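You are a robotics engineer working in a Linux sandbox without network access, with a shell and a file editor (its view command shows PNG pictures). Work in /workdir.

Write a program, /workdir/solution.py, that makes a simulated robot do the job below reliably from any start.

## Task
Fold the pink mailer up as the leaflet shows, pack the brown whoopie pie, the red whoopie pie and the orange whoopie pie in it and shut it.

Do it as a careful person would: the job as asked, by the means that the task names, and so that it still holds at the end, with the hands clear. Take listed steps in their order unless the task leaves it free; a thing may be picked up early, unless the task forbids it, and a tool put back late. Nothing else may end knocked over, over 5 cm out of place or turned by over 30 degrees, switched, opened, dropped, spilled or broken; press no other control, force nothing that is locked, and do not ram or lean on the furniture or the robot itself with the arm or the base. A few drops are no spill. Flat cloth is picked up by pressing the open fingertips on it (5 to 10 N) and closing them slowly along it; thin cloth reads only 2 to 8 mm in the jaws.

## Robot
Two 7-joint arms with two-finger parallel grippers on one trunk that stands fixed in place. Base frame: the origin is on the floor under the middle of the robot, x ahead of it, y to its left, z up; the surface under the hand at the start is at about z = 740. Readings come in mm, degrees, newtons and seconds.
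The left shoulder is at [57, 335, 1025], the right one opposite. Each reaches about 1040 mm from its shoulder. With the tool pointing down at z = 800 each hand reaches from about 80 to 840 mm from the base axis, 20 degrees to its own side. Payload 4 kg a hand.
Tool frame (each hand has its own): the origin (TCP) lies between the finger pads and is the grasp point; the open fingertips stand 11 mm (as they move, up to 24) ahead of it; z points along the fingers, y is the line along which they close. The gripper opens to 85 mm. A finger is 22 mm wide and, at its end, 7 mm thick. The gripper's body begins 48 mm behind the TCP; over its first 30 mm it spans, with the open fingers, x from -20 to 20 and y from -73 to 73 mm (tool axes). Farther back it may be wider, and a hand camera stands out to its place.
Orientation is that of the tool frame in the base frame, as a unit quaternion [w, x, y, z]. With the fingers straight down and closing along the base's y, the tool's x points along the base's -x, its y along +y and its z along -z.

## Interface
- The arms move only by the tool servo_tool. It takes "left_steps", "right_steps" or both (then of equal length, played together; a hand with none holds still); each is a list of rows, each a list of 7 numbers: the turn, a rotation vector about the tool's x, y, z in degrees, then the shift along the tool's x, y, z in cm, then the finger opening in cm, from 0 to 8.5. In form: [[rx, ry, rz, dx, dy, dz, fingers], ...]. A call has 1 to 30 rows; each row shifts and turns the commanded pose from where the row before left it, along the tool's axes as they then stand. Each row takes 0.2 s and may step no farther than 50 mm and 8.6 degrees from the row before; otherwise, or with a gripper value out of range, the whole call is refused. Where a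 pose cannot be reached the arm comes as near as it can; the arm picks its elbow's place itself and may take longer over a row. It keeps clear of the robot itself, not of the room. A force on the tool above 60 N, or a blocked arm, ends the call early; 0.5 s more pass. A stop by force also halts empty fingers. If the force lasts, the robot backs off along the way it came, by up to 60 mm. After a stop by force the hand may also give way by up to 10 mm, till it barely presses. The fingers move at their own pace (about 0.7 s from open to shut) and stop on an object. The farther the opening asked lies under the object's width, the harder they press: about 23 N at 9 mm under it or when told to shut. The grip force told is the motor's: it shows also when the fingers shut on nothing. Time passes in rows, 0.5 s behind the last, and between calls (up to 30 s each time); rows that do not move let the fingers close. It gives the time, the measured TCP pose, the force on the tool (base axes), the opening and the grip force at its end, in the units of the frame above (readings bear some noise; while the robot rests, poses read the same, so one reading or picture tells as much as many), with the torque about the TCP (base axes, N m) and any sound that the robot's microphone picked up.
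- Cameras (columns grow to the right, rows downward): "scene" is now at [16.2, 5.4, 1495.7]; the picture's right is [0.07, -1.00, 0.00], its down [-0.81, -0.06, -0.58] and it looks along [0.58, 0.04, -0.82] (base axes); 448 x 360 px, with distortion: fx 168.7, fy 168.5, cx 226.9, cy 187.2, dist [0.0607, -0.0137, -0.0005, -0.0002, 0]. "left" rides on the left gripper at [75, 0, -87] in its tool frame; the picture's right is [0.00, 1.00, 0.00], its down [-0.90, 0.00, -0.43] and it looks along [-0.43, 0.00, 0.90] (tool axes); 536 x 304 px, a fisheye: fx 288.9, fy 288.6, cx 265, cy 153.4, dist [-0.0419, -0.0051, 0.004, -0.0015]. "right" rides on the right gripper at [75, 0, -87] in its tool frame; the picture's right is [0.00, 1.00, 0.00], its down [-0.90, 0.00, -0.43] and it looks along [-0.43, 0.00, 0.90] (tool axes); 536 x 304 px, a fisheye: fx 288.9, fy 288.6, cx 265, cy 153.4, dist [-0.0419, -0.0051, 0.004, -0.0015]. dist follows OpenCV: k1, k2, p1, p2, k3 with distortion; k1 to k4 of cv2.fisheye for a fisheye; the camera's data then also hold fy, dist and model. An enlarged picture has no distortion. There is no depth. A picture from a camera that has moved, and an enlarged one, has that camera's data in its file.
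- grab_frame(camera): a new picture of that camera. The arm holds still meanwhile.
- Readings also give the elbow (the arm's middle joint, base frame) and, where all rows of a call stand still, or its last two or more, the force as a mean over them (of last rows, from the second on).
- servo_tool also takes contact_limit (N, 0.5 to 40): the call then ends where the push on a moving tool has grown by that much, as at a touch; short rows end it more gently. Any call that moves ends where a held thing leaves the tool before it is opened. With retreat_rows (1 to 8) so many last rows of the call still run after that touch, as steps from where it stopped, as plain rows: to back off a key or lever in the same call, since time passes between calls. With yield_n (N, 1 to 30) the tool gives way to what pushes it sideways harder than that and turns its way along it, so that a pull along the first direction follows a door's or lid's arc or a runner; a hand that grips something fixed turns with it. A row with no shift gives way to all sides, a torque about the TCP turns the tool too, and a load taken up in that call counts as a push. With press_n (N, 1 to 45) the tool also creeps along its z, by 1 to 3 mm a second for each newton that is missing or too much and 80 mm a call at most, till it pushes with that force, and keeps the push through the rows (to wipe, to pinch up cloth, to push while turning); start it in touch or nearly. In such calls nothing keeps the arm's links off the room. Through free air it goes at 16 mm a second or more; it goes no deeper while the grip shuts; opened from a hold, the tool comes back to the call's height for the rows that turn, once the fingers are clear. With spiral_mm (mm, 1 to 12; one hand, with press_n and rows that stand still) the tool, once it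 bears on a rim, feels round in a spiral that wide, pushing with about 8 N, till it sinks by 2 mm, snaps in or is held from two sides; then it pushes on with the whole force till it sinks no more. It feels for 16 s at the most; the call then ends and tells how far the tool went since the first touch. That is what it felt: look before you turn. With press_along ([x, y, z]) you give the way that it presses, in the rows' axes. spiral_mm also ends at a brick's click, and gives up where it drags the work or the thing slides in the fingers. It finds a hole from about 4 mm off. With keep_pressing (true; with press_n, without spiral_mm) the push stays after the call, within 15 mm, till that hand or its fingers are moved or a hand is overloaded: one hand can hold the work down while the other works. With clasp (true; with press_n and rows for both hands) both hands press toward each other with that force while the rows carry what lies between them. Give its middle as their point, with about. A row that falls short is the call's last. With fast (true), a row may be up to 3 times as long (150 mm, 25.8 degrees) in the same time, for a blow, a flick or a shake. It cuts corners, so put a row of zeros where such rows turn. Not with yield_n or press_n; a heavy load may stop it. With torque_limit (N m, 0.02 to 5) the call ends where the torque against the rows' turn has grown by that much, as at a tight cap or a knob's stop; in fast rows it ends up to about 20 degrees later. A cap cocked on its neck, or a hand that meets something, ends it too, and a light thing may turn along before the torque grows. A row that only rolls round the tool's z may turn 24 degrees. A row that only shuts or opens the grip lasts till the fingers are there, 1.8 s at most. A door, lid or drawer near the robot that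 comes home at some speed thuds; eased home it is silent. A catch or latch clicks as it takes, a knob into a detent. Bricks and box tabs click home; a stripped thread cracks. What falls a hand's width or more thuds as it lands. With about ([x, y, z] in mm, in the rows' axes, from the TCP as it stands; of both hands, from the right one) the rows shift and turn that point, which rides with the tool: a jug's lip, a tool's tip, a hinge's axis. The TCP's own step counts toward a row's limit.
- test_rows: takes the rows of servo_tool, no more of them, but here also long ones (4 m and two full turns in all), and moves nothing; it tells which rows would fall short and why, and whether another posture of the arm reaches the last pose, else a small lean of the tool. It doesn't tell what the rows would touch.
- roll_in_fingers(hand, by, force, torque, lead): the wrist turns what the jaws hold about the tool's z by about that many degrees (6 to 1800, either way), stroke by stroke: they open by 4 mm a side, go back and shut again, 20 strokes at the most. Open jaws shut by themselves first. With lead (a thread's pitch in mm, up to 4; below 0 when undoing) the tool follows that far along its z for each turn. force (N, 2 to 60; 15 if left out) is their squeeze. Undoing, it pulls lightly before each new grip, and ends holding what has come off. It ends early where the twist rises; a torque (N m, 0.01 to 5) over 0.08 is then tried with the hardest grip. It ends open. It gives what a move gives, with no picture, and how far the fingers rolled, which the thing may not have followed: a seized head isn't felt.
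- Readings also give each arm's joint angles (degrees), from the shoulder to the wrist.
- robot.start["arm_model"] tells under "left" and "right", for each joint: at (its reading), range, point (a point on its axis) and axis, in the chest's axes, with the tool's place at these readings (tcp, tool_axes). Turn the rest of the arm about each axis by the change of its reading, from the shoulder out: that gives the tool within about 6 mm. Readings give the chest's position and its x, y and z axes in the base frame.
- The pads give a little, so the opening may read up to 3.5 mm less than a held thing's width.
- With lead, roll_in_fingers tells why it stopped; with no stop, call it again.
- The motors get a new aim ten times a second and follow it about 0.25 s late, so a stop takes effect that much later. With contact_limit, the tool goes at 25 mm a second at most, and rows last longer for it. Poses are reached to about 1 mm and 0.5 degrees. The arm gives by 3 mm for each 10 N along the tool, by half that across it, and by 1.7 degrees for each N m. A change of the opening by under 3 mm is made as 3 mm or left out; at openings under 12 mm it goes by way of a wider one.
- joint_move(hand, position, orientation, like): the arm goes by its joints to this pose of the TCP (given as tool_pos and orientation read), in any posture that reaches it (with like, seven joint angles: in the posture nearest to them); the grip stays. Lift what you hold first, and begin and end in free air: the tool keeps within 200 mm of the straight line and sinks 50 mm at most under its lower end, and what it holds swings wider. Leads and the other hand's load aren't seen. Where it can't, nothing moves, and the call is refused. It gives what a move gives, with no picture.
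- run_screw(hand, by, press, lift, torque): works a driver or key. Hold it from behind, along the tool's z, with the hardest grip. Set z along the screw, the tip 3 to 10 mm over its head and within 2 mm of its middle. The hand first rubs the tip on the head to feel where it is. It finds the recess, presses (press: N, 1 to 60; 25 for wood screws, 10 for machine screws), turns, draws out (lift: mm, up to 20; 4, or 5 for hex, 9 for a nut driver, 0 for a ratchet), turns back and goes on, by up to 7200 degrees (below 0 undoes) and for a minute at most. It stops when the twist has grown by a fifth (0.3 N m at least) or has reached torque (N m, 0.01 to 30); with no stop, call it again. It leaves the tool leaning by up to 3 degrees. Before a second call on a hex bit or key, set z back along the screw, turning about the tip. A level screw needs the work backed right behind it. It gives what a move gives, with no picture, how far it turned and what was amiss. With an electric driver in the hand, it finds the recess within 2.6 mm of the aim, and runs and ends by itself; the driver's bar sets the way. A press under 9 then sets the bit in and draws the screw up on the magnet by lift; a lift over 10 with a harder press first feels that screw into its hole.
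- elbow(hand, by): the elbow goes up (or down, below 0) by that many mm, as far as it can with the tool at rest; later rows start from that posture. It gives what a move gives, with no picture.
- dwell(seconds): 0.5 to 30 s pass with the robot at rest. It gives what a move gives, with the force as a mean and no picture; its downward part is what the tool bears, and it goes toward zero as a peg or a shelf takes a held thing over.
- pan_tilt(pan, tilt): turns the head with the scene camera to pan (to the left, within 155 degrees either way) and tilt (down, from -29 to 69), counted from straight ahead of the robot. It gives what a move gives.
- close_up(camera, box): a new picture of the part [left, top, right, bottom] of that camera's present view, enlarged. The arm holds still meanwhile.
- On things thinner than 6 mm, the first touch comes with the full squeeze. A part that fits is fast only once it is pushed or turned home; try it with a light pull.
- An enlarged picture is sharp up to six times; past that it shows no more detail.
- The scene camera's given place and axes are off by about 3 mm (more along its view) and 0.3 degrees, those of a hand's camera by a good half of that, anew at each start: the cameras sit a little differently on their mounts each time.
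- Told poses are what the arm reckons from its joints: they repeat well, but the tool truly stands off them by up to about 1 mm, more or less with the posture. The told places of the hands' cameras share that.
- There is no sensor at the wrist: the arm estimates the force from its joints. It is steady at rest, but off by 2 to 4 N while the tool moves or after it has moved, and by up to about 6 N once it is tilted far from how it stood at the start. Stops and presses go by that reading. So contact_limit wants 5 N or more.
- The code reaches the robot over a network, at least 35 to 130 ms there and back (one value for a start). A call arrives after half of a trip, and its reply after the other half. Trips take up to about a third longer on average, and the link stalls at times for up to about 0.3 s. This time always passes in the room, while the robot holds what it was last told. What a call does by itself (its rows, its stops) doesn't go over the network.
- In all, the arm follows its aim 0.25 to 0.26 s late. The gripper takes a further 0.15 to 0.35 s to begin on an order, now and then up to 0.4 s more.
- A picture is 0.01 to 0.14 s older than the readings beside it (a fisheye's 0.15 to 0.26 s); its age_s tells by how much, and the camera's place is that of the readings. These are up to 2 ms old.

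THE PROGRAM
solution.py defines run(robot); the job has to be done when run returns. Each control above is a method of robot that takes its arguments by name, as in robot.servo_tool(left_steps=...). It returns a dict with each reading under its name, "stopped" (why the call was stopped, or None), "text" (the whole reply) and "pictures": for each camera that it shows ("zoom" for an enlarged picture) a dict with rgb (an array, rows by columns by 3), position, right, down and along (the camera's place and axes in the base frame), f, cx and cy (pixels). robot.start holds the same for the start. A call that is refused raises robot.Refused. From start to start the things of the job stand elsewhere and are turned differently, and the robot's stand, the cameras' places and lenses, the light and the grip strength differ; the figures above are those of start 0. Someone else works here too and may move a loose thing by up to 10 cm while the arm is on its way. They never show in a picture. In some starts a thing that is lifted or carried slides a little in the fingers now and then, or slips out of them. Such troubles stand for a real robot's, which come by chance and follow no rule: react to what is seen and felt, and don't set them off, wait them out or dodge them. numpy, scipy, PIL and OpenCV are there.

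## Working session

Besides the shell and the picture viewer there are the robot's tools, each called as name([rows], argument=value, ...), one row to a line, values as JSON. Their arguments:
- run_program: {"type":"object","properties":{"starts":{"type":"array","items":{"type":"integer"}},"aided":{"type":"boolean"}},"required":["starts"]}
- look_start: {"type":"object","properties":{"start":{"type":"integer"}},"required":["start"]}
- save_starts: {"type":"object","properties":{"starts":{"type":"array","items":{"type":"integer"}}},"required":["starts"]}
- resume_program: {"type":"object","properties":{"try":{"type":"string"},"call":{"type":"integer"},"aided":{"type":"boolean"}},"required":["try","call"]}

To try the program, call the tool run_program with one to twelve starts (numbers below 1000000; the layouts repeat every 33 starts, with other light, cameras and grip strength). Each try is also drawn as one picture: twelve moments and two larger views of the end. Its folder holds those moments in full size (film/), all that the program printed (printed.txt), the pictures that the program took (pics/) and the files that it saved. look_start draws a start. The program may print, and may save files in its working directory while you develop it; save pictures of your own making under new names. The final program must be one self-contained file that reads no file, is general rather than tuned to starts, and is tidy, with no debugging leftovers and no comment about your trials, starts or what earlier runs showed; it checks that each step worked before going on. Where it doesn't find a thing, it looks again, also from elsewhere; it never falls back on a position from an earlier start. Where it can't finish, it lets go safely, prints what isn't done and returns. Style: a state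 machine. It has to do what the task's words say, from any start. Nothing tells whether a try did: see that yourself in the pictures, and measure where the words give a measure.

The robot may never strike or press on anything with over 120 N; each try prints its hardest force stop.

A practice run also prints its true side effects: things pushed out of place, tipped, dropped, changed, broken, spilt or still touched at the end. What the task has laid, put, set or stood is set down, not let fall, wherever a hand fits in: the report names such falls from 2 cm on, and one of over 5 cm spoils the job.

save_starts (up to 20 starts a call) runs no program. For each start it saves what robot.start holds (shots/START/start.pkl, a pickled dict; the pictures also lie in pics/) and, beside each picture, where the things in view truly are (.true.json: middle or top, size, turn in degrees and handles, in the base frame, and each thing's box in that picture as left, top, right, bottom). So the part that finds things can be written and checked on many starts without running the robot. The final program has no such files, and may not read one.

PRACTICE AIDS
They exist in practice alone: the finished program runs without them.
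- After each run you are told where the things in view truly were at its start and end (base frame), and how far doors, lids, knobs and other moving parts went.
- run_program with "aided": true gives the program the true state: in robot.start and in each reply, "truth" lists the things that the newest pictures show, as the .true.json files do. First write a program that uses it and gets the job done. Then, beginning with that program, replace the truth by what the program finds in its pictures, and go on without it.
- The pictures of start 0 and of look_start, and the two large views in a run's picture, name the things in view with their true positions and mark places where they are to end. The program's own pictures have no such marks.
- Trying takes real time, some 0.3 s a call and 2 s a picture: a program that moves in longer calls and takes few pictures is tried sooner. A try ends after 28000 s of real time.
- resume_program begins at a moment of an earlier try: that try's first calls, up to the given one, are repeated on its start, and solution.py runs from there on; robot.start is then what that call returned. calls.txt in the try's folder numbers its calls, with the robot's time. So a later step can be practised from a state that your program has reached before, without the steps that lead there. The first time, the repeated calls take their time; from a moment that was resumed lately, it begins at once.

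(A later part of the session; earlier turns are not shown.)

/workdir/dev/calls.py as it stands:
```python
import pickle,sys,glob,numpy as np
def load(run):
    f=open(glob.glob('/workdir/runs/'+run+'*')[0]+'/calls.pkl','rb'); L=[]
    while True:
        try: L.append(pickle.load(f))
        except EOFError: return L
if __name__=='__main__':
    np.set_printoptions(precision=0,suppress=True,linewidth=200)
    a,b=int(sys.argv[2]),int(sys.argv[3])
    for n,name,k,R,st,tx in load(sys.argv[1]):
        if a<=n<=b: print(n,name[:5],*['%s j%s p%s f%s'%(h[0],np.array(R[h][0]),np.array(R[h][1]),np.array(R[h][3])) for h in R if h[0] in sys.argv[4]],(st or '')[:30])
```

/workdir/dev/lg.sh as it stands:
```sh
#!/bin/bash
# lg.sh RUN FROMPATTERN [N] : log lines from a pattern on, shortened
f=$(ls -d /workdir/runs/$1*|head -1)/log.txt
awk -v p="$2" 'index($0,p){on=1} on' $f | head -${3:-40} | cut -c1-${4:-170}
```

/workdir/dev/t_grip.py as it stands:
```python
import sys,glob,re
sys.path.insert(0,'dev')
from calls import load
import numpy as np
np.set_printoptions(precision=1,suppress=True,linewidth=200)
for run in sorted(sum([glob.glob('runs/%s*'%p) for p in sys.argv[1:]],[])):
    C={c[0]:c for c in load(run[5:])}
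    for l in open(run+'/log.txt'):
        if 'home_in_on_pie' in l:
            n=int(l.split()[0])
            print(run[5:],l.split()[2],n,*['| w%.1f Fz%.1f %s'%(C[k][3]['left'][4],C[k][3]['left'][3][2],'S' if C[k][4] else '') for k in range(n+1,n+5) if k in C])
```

run_program(starts=[80,82,83,85,86,88,89,73], aided=true)

```text
start 80: the program ran to its end; ended at 821 s after 454 calls; force stops 0; side effects: none; picture: runs/073_start80/film.png
truly, at the start (base frame, mm): pink mailer middle [502.0, -129.0, 741.0], turned -60.0 degrees; brown whoopie pie middle [595.0, 154.0, 766.0], turned -23.0 degrees; pink mailer inside top [505.0, -127.0, 743.0], turned -60.0 degrees; red whoopie pie middle [678.0, 140.0, 766.0], turned -9.0 degrees; orange whoopie pie middle [761.0, 127.0, 766.0], turned 5.0 degrees; pink mailer front wall middle [432.0, -170.0, 741.0], turned to 0.0 degrees (shut 90.0, open 0.0); pink mailer right outer wall middle [568.0, -244.0, 741.0], turned to -0.0 degrees (shut 90.0, open 0.0); pink mailer right front ear middle [494.0, -275.0, 741.0], turned to -0.0 degrees (shut 90.0, open 0.0); pink mailer back wall middle [572.0, -89.0, 741.0], turned to -0.0 degrees (shut 90.0, open 0.0); pink mailer right wall top middle [584.0, -272.0, 741.0], turned to -0.0 degrees (shut 90.0, open 0.0); pink mailer right back ear middle [631.0, -196.0, 741.0], turned to 0.0 degrees (shut 90.0, open 0.0); pink mailer right inner wall middle [600.0, -300.0, 741.0], turned to -0.0 degrees (shut 90.0, open 0.0); pink mailer left front ear middle [372.0, -63.0, 741.0], turned to -0.0 degrees (shut 90.0, open 0.0); pink mailer left outer wall middle [436.0, -15.0, 741.0], turned to -0.0 degrees (shut 90.0, open 0.0); pink mailer lid middle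 [640.0, -50.0, 741.0], turned to -0.0 degrees (shut 90.0, open 0.0); pink mailer right lid wing middle [697.0, -148.0, 741.0], turned to 0.0 degrees (shut 90.0, open 0.0)
truly, at the end (base frame, mm): pink mailer middle [508.0, -173.0, 741.0], turned -92.0 degrees; pink mailer inside top [512.0, -173.0, 743.0], turned -92.0 degrees; pink mailer right wall top middle [504.0, -273.0, 799.0], turned to 91.0 degrees (shut 90.0, open 0.0); pink mailer right front ear middle [475.0, -272.0, 769.0], turned to 89.4 degrees (shut 90.0, open 0.0); pink mailer right outer wall middle [504.0, -277.0, 771.0], turned to 89.5 degrees (shut 90.0, open 0.0); pink mailer right lid wing middle [505.0, -264.0, 777.0], turned to 93.2 degrees (shut 90.0, open 0.0); pink mailer right inner wall middle [504.0, -269.0, 771.0], turned to 88.3 degrees (shut 90.0, open 0.0); pink mailer lid middle [509.0, -173.0, 798.0], turned to 91.0 degrees (shut 90.0, open 0.0); pink mailer front wall middle [456.0, -171.0, 770.0], turned to 89.5 degrees (shut 90.0, open 0.0); pink mailer tuck flap middle [459.0, -171.0, 771.0], turned to 88.5 degrees (shut 90.0, open 0.0); pink mailer back wall middle [559.0, -175.0, 771.0], turned to 90.9 degrees (shut 90.0, open 0.0); berry cream round middle [670.0, 428.0, 750.0], turned 90.0 degrees; vanilla cream round middle [671.0, 512.0, 750.0], turned 90.0 degrees; pink mailer left wall top middle [512.0, -73.0, 800.0], turned to 88.6 degrees (shut 90.0, open 0.0); pink mailer left lid wing middle [513.0, -82.0, 777.0], turned to 93.3 degrees (shut 90.0, open 0.0)
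truly, parts that move: pink mailer front wall turns from 90 (shut) to 0 (open) degrees: 0 at the start, -2.5 to 157.1 on the way, 89.5 at the end; pink mailer right outer wall turns from 90 (shut) to 0 (open) degrees: -0 at the start, -0 to 90.4 on the way, 89.5 at the end; pink mailer right front ear turns from 90 (shut) to 0 (open) degrees: -0 at the start, -65.7 to 149.2 on the way, 89.4 at the end; pink mailer back wall turns from 90 (shut) to 0 (open) degrees: -0 at the start, -0.4 to 158.7 on the way, 90.9 at the end; pink mailer right wall top turns from 90 (shut) to 0 (open) degrees: -0 at the start, -0 to 99.2 on the way, 91 at the end; pink mailer right back ear turns from 90 (shut) to 0 (open) degrees: 0 at the start, -71 to 146.9 on the way, 89.4 at the end; pink mailer right inner wall turns from 90 (shut) to 0 (open) degrees: -0 at the start, -0 to 109.3 on the way, 88.3 at the end; pink mailer left front ear turns from 90 (shut) to 0 (open) degrees: -0 at the start, -65.7 to 147.9 on the way, 89.4 at the end
The mailer is folded up, packed and shut.

start 82: the program ran to its end; ended at 858 s after 470 calls; force stops 0; side effects: none; picture: runs/073_start82/film.png
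truly, at the start (base frame, mm): pink mailer middle [519.0, -119.0, 742.0], turned 57.0 degrees; brown whoopie pie middle [525.0, 230.0, 766.0], turned 3.0 degrees; pink mailer inside top [515.0, -117.0, 743.0], turned 57.0 degrees; red whoopie pie middle [605.0, 255.0, 766.0], turned 17.0 degrees; orange whoopie pie middle [686.0, 280.0, 766.0], turned 31.0 degrees; pink mailer front wall middle [586.0, -162.0, 742.0], turned to -0.0 degrees (shut 90.0, open 0.0); pink mailer back wall middle [450.0, -75.0, 742.0], turned to -0.1 degrees (shut 90.0, open 0.0); pink mailer right outer wall middle [590.0, -7.0, 742.0], turned to -0.1 degrees (shut 90.0, open 0.0); pink mailer left outer wall middle [447.0, -230.0, 742.0], turned to 0.0 degrees (shut 90.0, open 0.0); pink mailer right front ear middle [651.0, -58.0, 742.0], turned to -0.0 degrees (shut 90.0, open 0.0); pink mailer left front ear middle [519.0, -264.0, 742.0], turned to 0.0 degrees (shut 90.0, open 0.0); pink mailer right back ear middle [518.0, 27.0, 742.0], turned to -0.0 degrees (shut 90.0, open 0.0); pink mailer left back ear middle [386.0, -179.0, 742.0], turned to 0.0 degrees (shut 90.0, open 0.0); pink mailer right wall top middle [607.0, 20.0, 742.0], turned to -0.0 degrees (shut 90.0, open 0.0); pink mailer left wall top middle [430.0, -258.0, 742.0], turned to -0.0 degrees (shut 90.0, open 0.0); pink mailer lid middle [384.0, -33.0, 742.0], turned to -0.0 degrees (shut 90.0, open 0.0)
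truly, at the end (base frame, mm): pink mailer middle [501.0, -177.0, 741.0], turned -96.0 degrees; pink mailer inside top [505.0, -178.0, 743.0], turned -96.0 degrees; pink mailer right wall top middle [491.0, -277.0, 799.0], turned to 93.3 degrees (shut 90.0, open 0.0); pink mailer right outer wall middle [491.0, -280.0, 771.0], turned to 89.5 degrees (shut 90.0, open 0.0); pink mailer right lid wing middle [493.0, -268.0, 776.0], turned to 92.6 degrees (shut 90.0, open 0.0); pink mailer right inner wall middle [491.0, -273.0, 771.0], turned to 86.0 degrees (shut 90.0, open 0.0); pink mailer lid middle [501.0, -177.0, 798.0], turned to 91.3 degrees (shut 90.0, open 0.0); pink mailer front wall middle [449.0, -172.0, 770.0], turned to 89.5 degrees (shut 90.0, open 0.0); pink mailer tuck flap middle [452.0, -173.0, 770.0], turned to 88.3 degrees (shut 90.0, open 0.0); pink mailer back wall middle [552.0, -182.0, 771.0], turned to 90.9 degrees (shut 90.0, open 0.0); serving board middle [605.0, 255.0, 745.0], turned 17.0 degrees; berry cream round middle [671.0, 428.0, 750.0], turned 90.0 degrees; vanilla cream round middle [672.0, 512.0, 750.0], turned 90.0 degrees; pink mailer left wall top middle [511.0, -78.0, 800.0], turned to 89.6 degrees (shut 90.0, open 0.0); pink mailer left lid wing middle [511.0, -87.0, 777.0], turned to 93.4 degrees (shut 90.0, open 0.0); pink mailer left front ear middle [481.0, -75.0, 769.0], turned to 89.4 degrees (shut 90.0, open 0.0)
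truly, parts that move: pink mailer front wall turns from 90 (shut) to 0 (open) degrees: -0 at the start, -2.4 to 158.2 on the way, 89.5 at the end; pink mailer back wall turns from 90 (shut) to 0 (open) degrees: -0.1 at the start, -0.4 to 159 on the way, 90.9 at the end; pink mailer right outer wall turns from 90 (shut) to 0 (open) degrees: -0.1 at the start, -0.1 to 90.4 on the way, 89.5 at the end; pink mailer left outer wall turns from 90 (shut) to 0 (open) degrees: 0 at the start, 0 to 90.4 on the way, 89.5 at the end; pink mailer right front ear turns from 90 (shut) to 0 (open) degrees: -0 at the start, -69.2 to 147.9 on the way, 89.4 at the end; pink mailer left front ear turns from 90 (shut) to 0 (open) degrees: 0 at the start, -69.2 to 147.1 on the way, 89.4 at the end; pink mailer right back ear turns from 90 (shut) to 0 (open) degrees: -0 at the start, -72 to 146 on the way, 89.4 at the end; pink mailer left back ear turns from 90 (shut) to 0 (open) degrees: 0 at the start, -72 to 146.6 on the way, 89.4 at the end
The mailer is folded up, packed and shut.

start 83: the program ran to its end; ended at 774 s after 443 calls; force stops 0; side effects: none; picture: runs/073_start83/film.png
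truly, at the start (base frame, mm): pink mailer middle [457.0, -144.0, 741.0], turned -88.0 degrees; brown whoopie pie middle [658.0, 90.0, 766.0], turned 121.0 degrees; pink mailer inside top [461.0, -144.0, 743.0], turned -88.0 degrees; red whoopie pie middle [599.0, 150.0, 766.0], turned 135.0 degrees; orange whoopie pie middle [540.0, 209.0, 766.0], turned 149.0 degrees; serving board middle [599.0, 150.0, 745.0], turned 135.0 degrees; pink mailer front wall middle [377.0, -147.0, 741.0], turned to 0.0 degrees (shut 90.0, open 0.0); pink mailer right front ear middle [381.0, -269.0, 741.0], turned to -0.0 degrees (shut 90.0, open 0.0); pink mailer right outer wall middle [461.0, -277.0, 741.0], turned to -0.0 degrees (shut 90.0, open 0.0); pink mailer left inner wall middle [451.0, 52.0, 741.0], turned to -0.0 degrees (shut 90.0, open 0.0); pink mailer right wall top middle [461.0, -309.0, 741.0], turned to -0.0 degrees (shut 90.0, open 0.0); pink mailer back wall middle [538.0, -142.0, 741.0], turned to -0.0 degrees (shut 90.0, open 0.0); berry cream round middle [670.0, 328.0, 750.0], turned 90.0 degrees; pink mailer right back ear middle [539.0, -265.0, 741.0], turned to 0.0 degrees (shut 90.0, open 0.0); pink mailer left wall top middle [452.0, 20.0, 741.0], turned to -0.0 degrees (shut 90.0, open 0.0); pink mailer right inner wall middle [462.0, -341.0, 741.0], turned to -0.0 degrees (shut 90.0, open 0.0)
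truly, at the end (base frame, mm): pink mailer middle [507.0, -186.0, 741.0], turned -94.0 degrees; pink mailer inside top [511.0, -186.0, 743.0], turned -94.0 degrees; pink mailer right wall top middle [500.0, -286.0, 799.0], turned to 91.3 degrees (shut 90.0, open 0.0); pink mailer right front ear middle [471.0, -284.0, 769.0], turned to 89.4 degrees (shut 90.0, open 0.0); pink mailer right outer wall middle [500.0, -289.0, 771.0], turned to 89.5 degrees (shut 90.0, open 0.0); pink mailer right lid wing middle [502.0, -277.0, 776.0], turned to 92.6 degrees (shut 90.0, open 0.0); pink mailer right inner wall middle [500.0, -282.0, 771.0], turned to 88.0 degrees (shut 90.0, open 0.0); pink mailer lid middle [508.0, -186.0, 797.0], turned to 91.5 degrees (shut 90.0, open 0.0); pink mailer front wall middle [456.0, -182.0, 770.0], turned to 89.4 degrees (shut 90.0, open 0.0); pink mailer tuck flap middle [459.0, -182.0, 769.0], turned to 88.0 degrees (shut 90.0, open 0.0); pink mailer back wall middle [558.0, -189.0, 771.0], turned to 91.1 degrees (shut 90.0, open 0.0); vanilla cream round middle [671.0, 412.0, 750.0], turned 90.0 degrees; berry cream round middle [670.0, 328.0, 750.0], turned 90.0 degrees; pink mailer left wall top middle [514.0, -86.0, 800.0], turned to 85.1 degrees (shut 90.0, open 0.0); pink mailer left lid wing middle [515.0, -95.0, 776.0], turned to 92.4 degrees (shut 90.0, open 0.0); pink mailer left front ear middle [485.0, -84.0, 769.0], turned to 89.4 degrees (shut 90.0, open 0.0)
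truly, parts that move: pink mailer front wall turns from 90 (shut) to 0 (open) degrees: 0 at the start, -2.5 to 156.7 on the way, 89.4 at the end; pink mailer right front ear turns from 90 (shut) to 0 (open) degrees: -0 at the start, -64.6 to 148.6 on the way, 89.4 at the end; pink mailer right outer wall turns from 90 (shut) to 0 (open) degrees: -0 at the start, -0 to 90.4 on the way, 89.5 at the end; pink mailer left inner wall turns from 90 (shut) to 0 (open) degrees: -0 at the start, -0 to 109.1 on the way, 94.1 at the end; pink mailer right wall top turns from 90 (shut) to 0 (open) degrees: -0 at the start, -0 to 99.4 on the way, 91.3 at the end; pink mailer back wall turns from 90 (shut) to 0 (open) degrees: -0 at the start, -0.2 to 159.3 on the way, 91.1 at the end; pink mailer right back ear turns from 90 (shut) to 0 (open) degrees: 0 at the start, -72.8 to 146.1 on the way, 89.4 at the end; pink mailer left wall top turns from 90 (shut) to 0 (open) degrees: -0 at the start, -0 to 98.7 on the way, 85.1 at the end
The mailer is folded up, packed and shut.

start 85: the program ran to its end; ended at 773 s after 438 calls; force stops 0; side effects: none; picture: runs/073_start85/film.png
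truly, at the start (base frame, mm): pink mailer middle [475.0, -177.0, 741.0], turned -83.0 degrees; brown whoopie pie middle [543.0, 138.0, 766.0], turned -38.0 degrees; pink mailer inside top [479.0, -177.0, 743.0], turned -83.0 degrees; red whoopie pie middle [620.0, 104.0, 766.0], turned -24.0 degrees; orange whoopie pie middle [696.0, 69.0, 766.0], turned -10.0 degrees; serving board middle [620.0, 104.0, 745.0], turned -24.0 degrees; pink mailer left inner wall middle [451.0, 18.0, 741.0], turned to 0.0 degrees (shut 90.0, open 0.0); pink mailer left wall top middle [455.0, -13.0, 741.0], turned to -0.0 degrees (shut 90.0, open 0.0); pink mailer left back ear middle [539.0, -46.0, 741.0], turned to 0.0 degrees (shut 90.0, open 0.0); pink mailer left outer wall middle [459.0, -46.0, 741.0], turned to -0.0 degrees (shut 90.0, open 0.0); pink mailer left lid wing middle [620.0, -45.0, 741.0], turned to 0.0 degrees (shut 90.0, open 0.0); pink mailer front wall middle [396.0, -187.0, 741.0], turned to -0.0 degrees (shut 90.0, open 0.0); berry cream round middle [721.0, 328.0, 750.0], turned 90.0 degrees; pink mailer left front ear middle [382.0, -65.0, 741.0], turned to -0.0 degrees (shut 90.0, open 0.0); pink mailer right front ear middle [412.0, -308.0, 741.0], turned to -0.0 degrees (shut 90.0, open 0.0); pink mailer back wall middle [555.0, -167.0, 741.0], turned to -0.0 degrees (shut 90.0, open 0.0)
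truly, at the end (base frame, mm): pink mailer middle [501.0, -208.0, 741.0], turned -92.0 degrees; pink mailer inside top [505.0, -208.0, 743.0], turned -92.0 degrees; pink mailer right wall top middle [497.0, -308.0, 800.0], turned to 90.5 degrees (shut 90.0, open 0.0); pink mailer right outer wall middle [497.0, -311.0, 771.0], turned to 89.5 degrees (shut 90.0, open 0.0); pink mailer right lid wing middle [499.0, -299.0, 777.0], turned to 93.4 degrees (shut 90.0, open 0.0); pink mailer right inner wall middle [497.0, -304.0, 771.0], turned to 88.8 degrees (shut 90.0, open 0.0); pink mailer lid middle [501.0, -208.0, 798.0], turned to 90.7 degrees (shut 90.0, open 0.0); pink mailer front wall middle [449.0, -206.0, 770.0], turned to 89.5 degrees (shut 90.0, open 0.0); pink mailer tuck flap middle [452.0, -206.0, 771.0], turned to 88.9 degrees (shut 90.0, open 0.0); pink mailer back wall middle [552.0, -210.0, 771.0], turned to 90.9 degrees (shut 90.0, open 0.0); pink mailer left wall top middle [504.0, -108.0, 800.0], turned to 87.9 degrees (shut 90.0, open 0.0); pink mailer left lid wing middle [505.0, -117.0, 777.0], turned to 92.7 degrees (shut 90.0, open 0.0); pink mailer left front ear middle [475.0, -107.0, 769.0], turned to 89.4 degrees (shut 90.0, open 0.0); pink mailer left inner wall middle [504.0, -112.0, 772.0], turned to 91.4 degrees (shut 90.0, open 0.0); pink mailer left outer wall middle [504.0, -104.0, 771.0], turned to 89.5 degrees (shut 90.0, open 0.0)
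truly, parts that move: pink mailer left inner wall turns from 90 (shut) to 0 (open) degrees: 0 at the start, 0 to 100.4 on the way, 91.4 at the end; pink mailer left wall top turns from 90 (shut) to 0 (open) degrees: -0 at the start, -0 to 98.7 on the way, 87.9 at the end; pink mailer left back ear turns from 90 (shut) to 0 (open) degrees: 0 at the start, -71.4 to 147 on the way, 89.4 at the end; pink mailer left outer wall turns from 90 (shut) to 0 (open) degrees: -0 at the start, -0 to 90.4 on the way, 89.5 at the end; pink mailer left lid wing turns from 90 (shut) to 0 (open) degrees: 0 at the start, 0 to 156.4 on the way, 92.7 at the end; pink mailer front wall turns from 90 (shut) to 0 (open) degrees: -0 at the start, -2.5 to 157.7 on the way, 89.5 at the end; pink mailer left front ear turns from 90 (shut) to 0 (open) degrees: -0 at the start, -67.6 to 148.1 on the way, 89.4 at the end; pink mailer right front ear turns from 90 (shut) to 0 (open) degrees: -0 at the start, -67.6 to 149.2 on the way, 89.4 at the end
The mailer is folded up, packed and shut.

start 86: the program ran to its end; ended at 790 s after 439 calls; force stops 0; side effects: none; picture: runs/073_start86/film.png
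truly, at the start (base frame, mm): pink mailer middle [580.0, -266.0, 741.0], turned -87.0 degrees; brown whoopie pie middle [760.0, -9.0, 766.0], turned 114.0 degrees; pink mailer inside top [584.0, -266.0, 743.0], turned -87.0 degrees; red whoopie pie middle [707.0, 57.0, 766.0], turned 128.0 degrees; orange whoopie pie middle [655.0, 123.0, 766.0], turned 142.0 degrees; pink mailer front wall middle [500.0, -270.0, 741.0], turned to 0.0 degrees (shut 90.0, open 0.0); pink mailer left inner wall middle [570.0, -70.0, 741.0], turned to -0.0 degrees (shut 90.0, open 0.0); pink mailer left front ear middle [495.0, -148.0, 741.0], turned to -0.0 degrees (shut 90.0, open 0.0); pink mailer right front ear middle [508.0, -393.0, 741.0], turned to -0.0 degrees (shut 90.0, open 0.0); pink mailer left wall top middle [572.0, -102.0, 741.0], turned to -0.0 degrees (shut 90.0, open 0.0); pink mailer left outer wall middle [573.0, -134.0, 741.0], turned to -0.0 degrees (shut 90.0, open 0.0); pink mailer right outer wall middle [587.0, -399.0, 741.0], turned to -0.0 degrees (shut 90.0, open 0.0); pink mailer back wall middle [661.0, -262.0, 741.0], turned to -0.0 degrees (shut 90.0, open 0.0); serving board middle [707.0, 57.0, 745.0], turned 128.0 degrees; pink mailer right wall top middle [589.0, -431.0, 741.0], turned to -0.0 degrees (shut 90.0, open 0.0); pink mailer left back ear middle [653.0, -140.0, 741.0], turned to 0.0 degrees (shut 90.0, open 0.0)
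truly, at the end (base frame, mm): pink mailer middle [500.0, -201.0, 741.0], turned -93.0 degrees; pink mailer inside top [504.0, -201.0, 743.0], turned -93.0 degrees; pink mailer right wall top middle [494.0, -301.0, 800.0], turned to 89.9 degrees (shut 90.0, open 0.0); pink mailer right outer wall middle [494.0, -304.0, 771.0], turned to 89.5 degrees (shut 90.0, open 0.0); pink mailer right lid wing middle [496.0, -292.0, 777.0], turned to 93.5 degrees (shut 90.0, open 0.0); pink mailer right inner wall middle [495.0, -297.0, 771.0], turned to 89.4 degrees (shut 90.0, open 0.0); pink mailer lid middle [500.0, -201.0, 798.0], turned to 90.9 degrees (shut 90.0, open 0.0); pink mailer front wall middle [448.0, -198.0, 770.0], turned to 89.4 degrees (shut 90.0, open 0.0); pink mailer tuck flap middle [451.0, -198.0, 771.0], turned to 88.7 degrees (shut 90.0, open 0.0); pink mailer back wall middle [551.0, -204.0, 771.0], turned to 91.0 degrees (shut 90.0, open 0.0); pink mailer left wall top middle [505.0, -101.0, 800.0], turned to 86.1 degrees (shut 90.0, open 0.0); vanilla cream round middle [671.0, 412.0, 750.0], turned 90.0 degrees; pink mailer left lid wing middle [506.0, -110.0, 777.0], turned to 93.3 degrees (shut 90.0, open 0.0); pink mailer left front ear middle [476.0, -99.0, 769.0], turned to 89.4 degrees (shut 90.0, open 0.0); berry cream round middle [670.0, 328.0, 750.0], turned 90.0 degrees; pink mailer left inner wall middle [505.0, -105.0, 772.0], turned to 93.1 degrees (shut 90.0, open 0.0)
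truly, parts that move: pink mailer front wall turns from 90 (shut) to 0 (open) degrees: 0 at the start, -2.7 to 157.3 on the way, 89.4 at the end; pink mailer left inner wall turns from 90 (shut) to 0 (open) degrees: -0 at the start, -0 to 109.5 on the way, 93.1 at the end; pink mailer left front ear turns from 90 (shut) to 0 (open) degrees: -0 at the start, -66.5 to 148.2 on the way, 89.4 at the end; pink mailer right front ear turns from 90 (shut) to 0 (open) degrees: -0 at the start, -66.5 to 149 on the way, 89.4 at the end; pink mailer left wall top turns from 90 (shut) to 0 (open) degrees: -0 at the start, -0 to 98.6 on the way, 86.1 at the end; pink mailer left outer wall turns from 90 (shut) to 0 (open) degrees: -0 at the start, -0 to 90.4 on the way, 89.5 at the end; pink mailer right outer wall turns from 90 (shut) to 0 (open) degrees: -0 at the start, -0 to 90.4 on the way, 89.5 at the end; pink mailer back wall turns from 90 (shut) to 0 (open) degrees: -0 at the start, -0.3 to 159.3 on the way, 91 at the end
The mailer is folded up, packed and shut.

start 88: the program ran to its end; ended at 781 s after 454 calls; force stops 0; side effects: none; picture: runs/073_start88/film.png
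truly, at the start (base frame, mm): pink mailer middle [565.0, -207.0, 741.0], turned -125.0 degrees; brown whoopie pie middle [724.0, 241.0, 766.0], turned -174.0 degrees; pink mailer inside top [568.0, -209.0, 743.0], turned -125.0 degrees; red whoopie pie middle [645.0, 213.0, 766.0], turned -160.0 degrees; orange whoopie pie middle [566.0, 185.0, 766.0], turned -146.0 degrees; pink mailer right outer wall middle [489.0, -316.0, 741.0], turned to -0.0 degrees (shut 90.0, open 0.0); pink mailer right front ear middle [430.0, -262.0, 741.0], turned to -0.0 degrees (shut 90.0, open 0.0); pink mailer right wall top middle [471.0, -342.0, 741.0], turned to -0.0 degrees (shut 90.0, open 0.0); pink mailer right back ear middle [560.0, -353.0, 741.0], turned to 0.0 degrees (shut 90.0, open 0.0); pink mailer front wall middle [499.0, -161.0, 741.0], turned to 0.0 degrees (shut 90.0, open 0.0); pink mailer back wall middle [631.0, -253.0, 741.0], turned to -0.0 degrees (shut 90.0, open 0.0); pink mailer right inner wall middle [453.0, -368.0, 741.0], turned to -0.0 degrees (shut 90.0, open 0.0); serving board middle [645.0, 213.0, 745.0], turned -160.0 degrees; pink mailer right lid wing middle [631.0, -391.0, 741.0], turned to 0.0 degrees (shut 90.0, open 0.0); pink mailer lid middle [696.0, -298.0, 741.0], turned to -0.0 degrees (shut 90.0, open 0.0); pink mailer left outer wall middle [640.0, -98.0, 741.0], turned to -0.0 degrees (shut 90.0, open 0.0)
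truly, at the end (base frame, mm): pink mailer middle [499.0, -179.0, 741.0], turned -96.0 degrees; pink mailer inside top [503.0, -180.0, 743.0], turned -96.0 degrees; pink mailer right wall top middle [489.0, -279.0, 799.0], turned to 94.4 degrees (shut 90.0, open 0.0); pink mailer right front ear middle [459.0, -276.0, 769.0], turned to 89.4 degrees (shut 90.0, open 0.0); pink mailer right outer wall middle [488.0, -282.0, 771.0], turned to 89.5 degrees (shut 90.0, open 0.0); pink mailer right lid wing middle [491.0, -269.0, 776.0], turned to 94.3 degrees (shut 90.0, open 0.0); pink mailer right inner wall middle [489.0, -275.0, 771.0], turned to 84.8 degrees (shut 90.0, open 0.0); pink mailer lid middle [499.0, -179.0, 797.0], turned to 91.5 degrees (shut 90.0, open 0.0); pink mailer front wall middle [447.0, -174.0, 770.0], turned to 89.4 degrees (shut 90.0, open 0.0); pink mailer tuck flap middle [450.0, -174.0, 769.0], turned to 88.0 degrees (shut 90.0, open 0.0); pink mailer back wall middle [550.0, -185.0, 771.0], turned to 91.0 degrees (shut 90.0, open 0.0); berry cream round middle [671.0, 428.0, 750.0], turned 90.0 degrees; vanilla cream round middle [672.0, 512.0, 750.0], turned 90.0 degrees; pink mailer left wall top middle [509.0, -80.0, 800.0], turned to 89.7 degrees (shut 90.0, open 0.0); pink mailer left lid wing middle [509.0, -90.0, 776.0], turned to 95.3 degrees (shut 90.0, open 0.0); pink mailer left front ear middle [480.0, -77.0, 769.0], turned to 89.4 degrees (shut 90.0, open 0.0)
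truly, parts that move: pink mailer right outer wall turns from 90 (shut) to 0 (open) degrees: -0 at the start, -0 to 90.4 on the way, 89.5 at the end; pink mailer right front ear turns from 90 (shut) to 0 (open) degrees: -0 at the start, -68.2 to 148.6 on the way, 89.4 at the end; pink mailer right wall top turns from 90 (shut) to 0 (open) degrees: -0 at the start, -0 to 99.3 on the way, 94.4 at the end; pink mailer right back ear turns from 90 (shut) to 0 (open) degrees: 0 at the start, -73.3 to 146.5 on the way, 89.5 at the end; pink mailer front wall turns from 90 (shut) to 0 (open) degrees: 0 at the start, -2.5 to 157.8 on the way, 89.4 at the end; pink mailer back wall turns from 90 (shut) to 0 (open) degrees: -0 at the start, -0.2 to 159.5 on the way, 91 at the end; pink mailer right inner wall turns from 90 (shut) to 0 (open) degrees: -0 at the start, -0 to 99.2 on the way, 84.8 at the end; pink mailer right lid wing turns from 90 (shut) to 0 (open) degrees: 0 at the start, 0 to 158.9 on the way, 94.3 at the end
The mailer is folded up, packed and shut.

start 89: the program ran to its end; ended at 789 s after 453 calls; force stops 0; side effects: none; picture: runs/073_start89/film.png
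truly, at the start (base frame, mm): pink mailer middle [491.0, -157.0, 742.0], turned -114.0 degrees; brown whoopie pie middle [683.0, 268.0, 766.0], turned -112.0 degrees; pink mailer inside top [495.0, -159.0, 743.0], turned -114.0 degrees; red whoopie pie middle [670.0, 185.0, 766.0], turned -98.0 degrees; orange whoopie pie middle [658.0, 102.0, 766.0], turned -84.0 degrees; pink mailer back wall middle [564.0, -190.0, 742.0], turned to -0.0 degrees (shut 90.0, open 0.0); pink mailer front wall middle [418.0, -124.0, 742.0], turned to -0.0 degrees (shut 90.0, open 0.0); pink mailer right back ear middle [513.0, -301.0, 742.0], turned to -0.0 degrees (shut 90.0, open 0.0); pink mailer right outer wall middle [436.0, -278.0, 742.0], turned to 0.0 degrees (shut 90.0, open 0.0); pink mailer lid middle [636.0, -223.0, 742.0], turned to -0.0 degrees (shut 90.0, open 0.0); pink mailer left back ear middle [613.0, -78.0, 742.0], turned to 0.0 degrees (shut 90.0, open 0.0); pink mailer left outer wall middle [545.0, -36.0, 742.0], turned to 0.0 degrees (shut 90.0, open 0.0); pink mailer right front ear middle [369.0, -236.0, 742.0], turned to -0.0 degrees (shut 90.0, open 0.0); pink mailer right wall top middle [423.0, -308.0, 742.0], turned to -0.0 degrees (shut 90.0, open 0.0); pink mailer right lid wing middle [590.0, -326.0, 742.0], turned to -0.0 degrees (shut 90.0, open 0.0); pink mailer left front ear middle [469.0, -13.0, 742.0], turned to -0.0 degrees (shut 90.0, open 0.0)
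truly, at the end (base frame, mm): pink mailer middle [499.0, -184.0, 741.0], turned -93.0 degrees; pink mailer inside top [503.0, -185.0, 743.0], turned -93.0 degrees; pink mailer right wall top middle [493.0, -284.0, 799.0], turned to 94.2 degrees (shut 90.0, open 0.0); pink mailer right outer wall middle [493.0, -288.0, 771.0], turned to 89.5 degrees (shut 90.0, open 0.0); pink mailer right lid wing middle [495.0, -275.0, 776.0], turned to 94.0 degrees (shut 90.0, open 0.0); pink mailer right inner wall middle [493.0, -281.0, 771.0], turned to 85.1 degrees (shut 90.0, open 0.0); pink mailer lid middle [499.0, -184.0, 797.0], turned to 91.5 degrees (shut 90.0, open 0.0); pink mailer front wall middle [447.0, -181.0, 770.0], turned to 89.4 degrees (shut 90.0, open 0.0); pink mailer tuck flap middle [450.0, -181.0, 770.0], turned to 88.0 degrees (shut 90.0, open 0.0); pink mailer back wall middle [550.0, -187.0, 771.0], turned to 91.0 degrees (shut 90.0, open 0.0); berry cream round middle [671.0, 428.0, 750.0], turned 90.0 degrees; pink mailer left wall top middle [505.0, -84.0, 800.0], turned to 83.5 degrees (shut 90.0, open 0.0); vanilla cream round middle [672.0, 512.0, 750.0], turned 90.0 degrees; pink mailer left lid wing middle [506.0, -93.0, 776.0], turned to 91.9 degrees (shut 90.0, open 0.0); pink mailer left front ear middle [476.0, -83.0, 769.0], turned to 89.4 degrees (shut 90.0, open 0.0); pink mailer left inner wall middle [505.0, -88.0, 772.0], turned to 95.7 degrees (shut 90.0, open 0.0)
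truly, parts that move: pink mailer back wall turns from 90 (shut) to 0 (open) degrees: -0 at the start, -0.2 to 159.2 on the way, 91 at the end; pink mailer front wall turns from 90 (shut) to 0 (open) degrees: -0 at the start, -2.4 to 157.8 on the way, 89.4 at the end; pink mailer right back ear turns from 90 (shut) to 0 (open) degrees: -0 at the start, -72.5 to 146.7 on the way, 89.5 at the end; pink mailer right outer wall turns from 90 (shut) to 0 (open) degrees: 0 at the start, 0 to 90.4 on the way, 89.5 at the end; pink mailer lid turns from 90 (shut) to 0 (open) degrees: -0 at the start, -47.3 to 91.5 on the way, 91.5 at the end; pink mailer left back ear turns from 90 (shut) to 0 (open) degrees: 0 at the start, -72.5 to 149.1 on the way, 89.5 at the end; pink mailer left outer wall turns from 90 (shut) to 0 (open) degrees: 0 at the start, 0 to 90.4 on the way, 89.5 at the end; pink mailer right front ear turns from 90 (shut) to 0 (open) degrees: -0 at the start, -68 to 150.3 on the way, 89.4 at the end
The mailer is folded up, packed and shut.

start 73: the program ran to its end; ended at 878 s after 503 calls; force stops 0; side effects: none; picture: runs/073_start73/film.png
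truly, at the start (base frame, mm): pink mailer middle [498.0, -91.0, 742.0], turned -53.0 degrees; brown whoopie pie middle [430.0, 139.0, 769.0], turned 6.0 degrees; pink mailer inside top [501.0, -88.0, 743.0], turned -53.0 degrees; red whoopie pie middle [509.0, 168.0, 768.0], turned 21.0 degrees; orange whoopie pie middle [587.0, 198.0, 767.0], turned 35.0 degrees; pink mailer right front ear middle [508.0, -236.0, 742.0], turned to -0.0 degrees (shut 90.0, open 0.0); pink mailer right outer wall middle [577.0, -197.0, 742.0], turned to 0.0 degrees (shut 90.0, open 0.0); pink mailer front wall middle [434.0, -139.0, 742.0], turned to -0.0 degrees (shut 90.0, open 0.0); pink mailer right wall top middle [597.0, -223.0, 742.0], turned to -0.0 degrees (shut 90.0, open 0.0); pink mailer right back ear middle [635.0, -142.0, 742.0], turned to -0.0 degrees (shut 90.0, open 0.0); pink mailer right inner wall middle [615.0, -248.0, 742.0], turned to -0.0 degrees (shut 90.0, open 0.0); pink mailer back wall middle [563.0, -43.0, 742.0], turned to 0.1 degrees (shut 90.0, open 0.0); pink mailer right lid wing middle [694.0, -86.0, 742.0], turned to 0.0 degrees (shut 90.0, open 0.0); pink mailer left front ear middle [362.0, -40.0, 742.0], turned to -0.0 degrees (shut 90.0, open 0.0); pink mailer lid middle [626.0, 5.0, 742.0], turned to 0.0 degrees (shut 90.0, open 0.0); pink mailer left outer wall middle [419.0, 15.0, 742.0], turned to -0.0 degrees (shut 90.0, open 0.0)
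truly, at the end (base frame, mm): pink mailer middle [505.0, -174.0, 741.0], turned -96.0 degrees; pink mailer inside top [509.0, -175.0, 743.0], turned -96.0 degrees; pink mailer right wall top middle [494.0, -274.0, 799.0], turned to 94.1 degrees (shut 90.0, open 0.0); pink mailer right outer wall middle [494.0, -277.0, 771.0], turned to 89.5 degrees (shut 90.0, open 0.0); pink mailer right lid wing middle [497.0, -265.0, 777.0], turned to 92.6 degrees (shut 90.0, open 0.0); pink mailer right inner wall middle [495.0, -270.0, 771.0], turned to 85.2 degrees (shut 90.0, open 0.0); pink mailer lid middle [506.0, -174.0, 798.0], turned to 91.2 degrees (shut 90.0, open 0.0); pink mailer front wall middle [454.0, -169.0, 770.0], turned to 89.6 degrees (shut 90.0, open 0.0); pink mailer tuck flap middle [456.0, -169.0, 770.0], turned to 88.4 degrees (shut 90.0, open 0.0); pink mailer back wall middle [556.0, -180.0, 771.0], turned to 90.8 degrees (shut 90.0, open 0.0); serving board middle [511.0, 165.0, 745.0], turned 22.0 degrees; berry cream round middle [670.0, 378.0, 750.0], turned 90.0 degrees; vanilla cream round middle [671.0, 462.0, 750.0], turned 90.0 degrees; pink mailer left wall top middle [515.0, -75.0, 800.0], turned to 86.9 degrees (shut 90.0, open 0.0); pink mailer left lid wing middle [516.0, -84.0, 777.0], turned to 92.8 degrees (shut 90.0, open 0.0)
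truly, parts that move: pink mailer right front ear turns from 90 (shut) to 0 (open) degrees: -0 at the start, -69.1 to 149 on the way, 89.4 at the end; pink mailer right outer wall turns from 90 (shut) to 0 (open) degrees: 0 at the start, 0 to 90.4 on the way, 89.5 at the end; pink mailer front wall turns from 90 (shut) to 0 (open) degrees: -0 at the start, -2.5 to 158.1 on the way, 89.6 at the end; pink mailer right wall top turns from 90 (shut) to 0 (open) degrees: -0 at the start, -0 to 99.4 on the way, 94.1 at the end; pink mailer right back ear turns from 90 (shut) to 0 (open) degrees: -0 at the start, -72.5 to 146.5 on the way, 89.5 at the end; pink mailer right inner wall turns from 90 (shut) to 0 (open) degrees: -0 at the start, -0 to 109.3 on the way, 85.2 at the end; pink mailer back wall turns from 90 (shut) to 0 (open) degrees: 0.1 at the start, -0.3 to 159.2 on the way, 90.8 at the end; pink mailer right lid wing turns from 90 (shut) to 0 (open) degrees: 0 at the start, 0 to 156.2 on the way, 92.6 at the end
Could not pack the brown pie: the pie is not in the fingers
The mailer is folded up, packed and shut.
```

```bash
cd /workdir; dev/lg.sh 073_start73 "== pack the brown" 10 160; python3 dev/t_grip.py 073 | cut -c1-100 | awk '{print $1,$2,$5,$6,$8,$9}' | paste - - - | cut -c1-170
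```

```text
314 t556 == pack the brown pie
   324 home_in_on_pie brown [431.9 134.  783.6] err [-1.1 -0.  -1.9]
   call 325 servo_tool ['stopped in row 6 (left hand): the held thing left the tool; the commanded pose is now the measured one']
PRINT Could not pack the brown pie: the pie is not in the fingers
   335 t590 withdraw []  
335 t590 == pack the brown pie
   338 t590 look 514 -174 -94.9 mv 0 err 1.6 -0.6 -0.3 Ri 90/85
   340 packed_pies [] truth []
   350 home_in_on_pie brown [517.3  15.9 773.9] err [-0.7 -0.1 -1.6]
   358 packed_pies [array([-27.8,  19.7])] truth [array([-28.4,  20.1])]
073_start73 brown w48.3 Fz-0.3 | w47.2	073_start73 brown w47.7 Fz-0.4 w47.7 Fz-1.3	073_start73 red w47.7 Fz2.1 w47.7 Fz-0.9
073_start73 orange w46.4 Fz0.5 w49.6 Fz-0.8	073_start80 brown w48.1 Fz2.2 w48.1 Fz-1.6	073_start80 red w47.6 Fz-0.8 | w47.6
073_start80 orange w47.6 Fz1.3 w47.6 Fz-0.1	073_start82 brown w47.6 Fz0.5 w47.6 Fz-1.3	073_start82 red w47.6 Fz1.0 | w47.6
073_start82 orange w47.2 Fz2.6 w47.2 Fz0.5	073_start83 brown w47.6 Fz1.6 w47.6 Fz-2.4	073_start83 red w47.6 Fz0.9 w47.1 Fz-2.9
073_start83 orange w44.9 Fz-1.2 w47.6 Fz-2.8	073_start85 brown w47.2 Fz0.0 w47.2 Fz-1.4	073_start85 red w47.5 Fz1.9 w47.2 Fz-0.5
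073_start85 orange w47.5 Fz-0.3 w47.2 Fz-0.7	073_start86 brown w48.0 Fz-0.6 w48.0 Fz-1.7	073_start86 red w48.0 Fz0.2 w48.0 Fz-1.9
073_start86 orange w48.4 Fz-1.0 w48.4 Fz-1.9	073_start88 brown w46.0 Fz1.1 w45.6 Fz0.0	073_start88 red w46.4 Fz1.1 w46.4 Fz-0.4
073_start88 orange w46.0 Fz1.7 w46.0 Fz-1.0	073_start89 brown w48.0 Fz-0.3 w47.5 Fz-2.7	073_start89 red w47.5 Fz-1.7 w47.5 Fz-1.6
073_start89 orange w48.0 Fz-0.3 w48.0 Fz-3.5		
```

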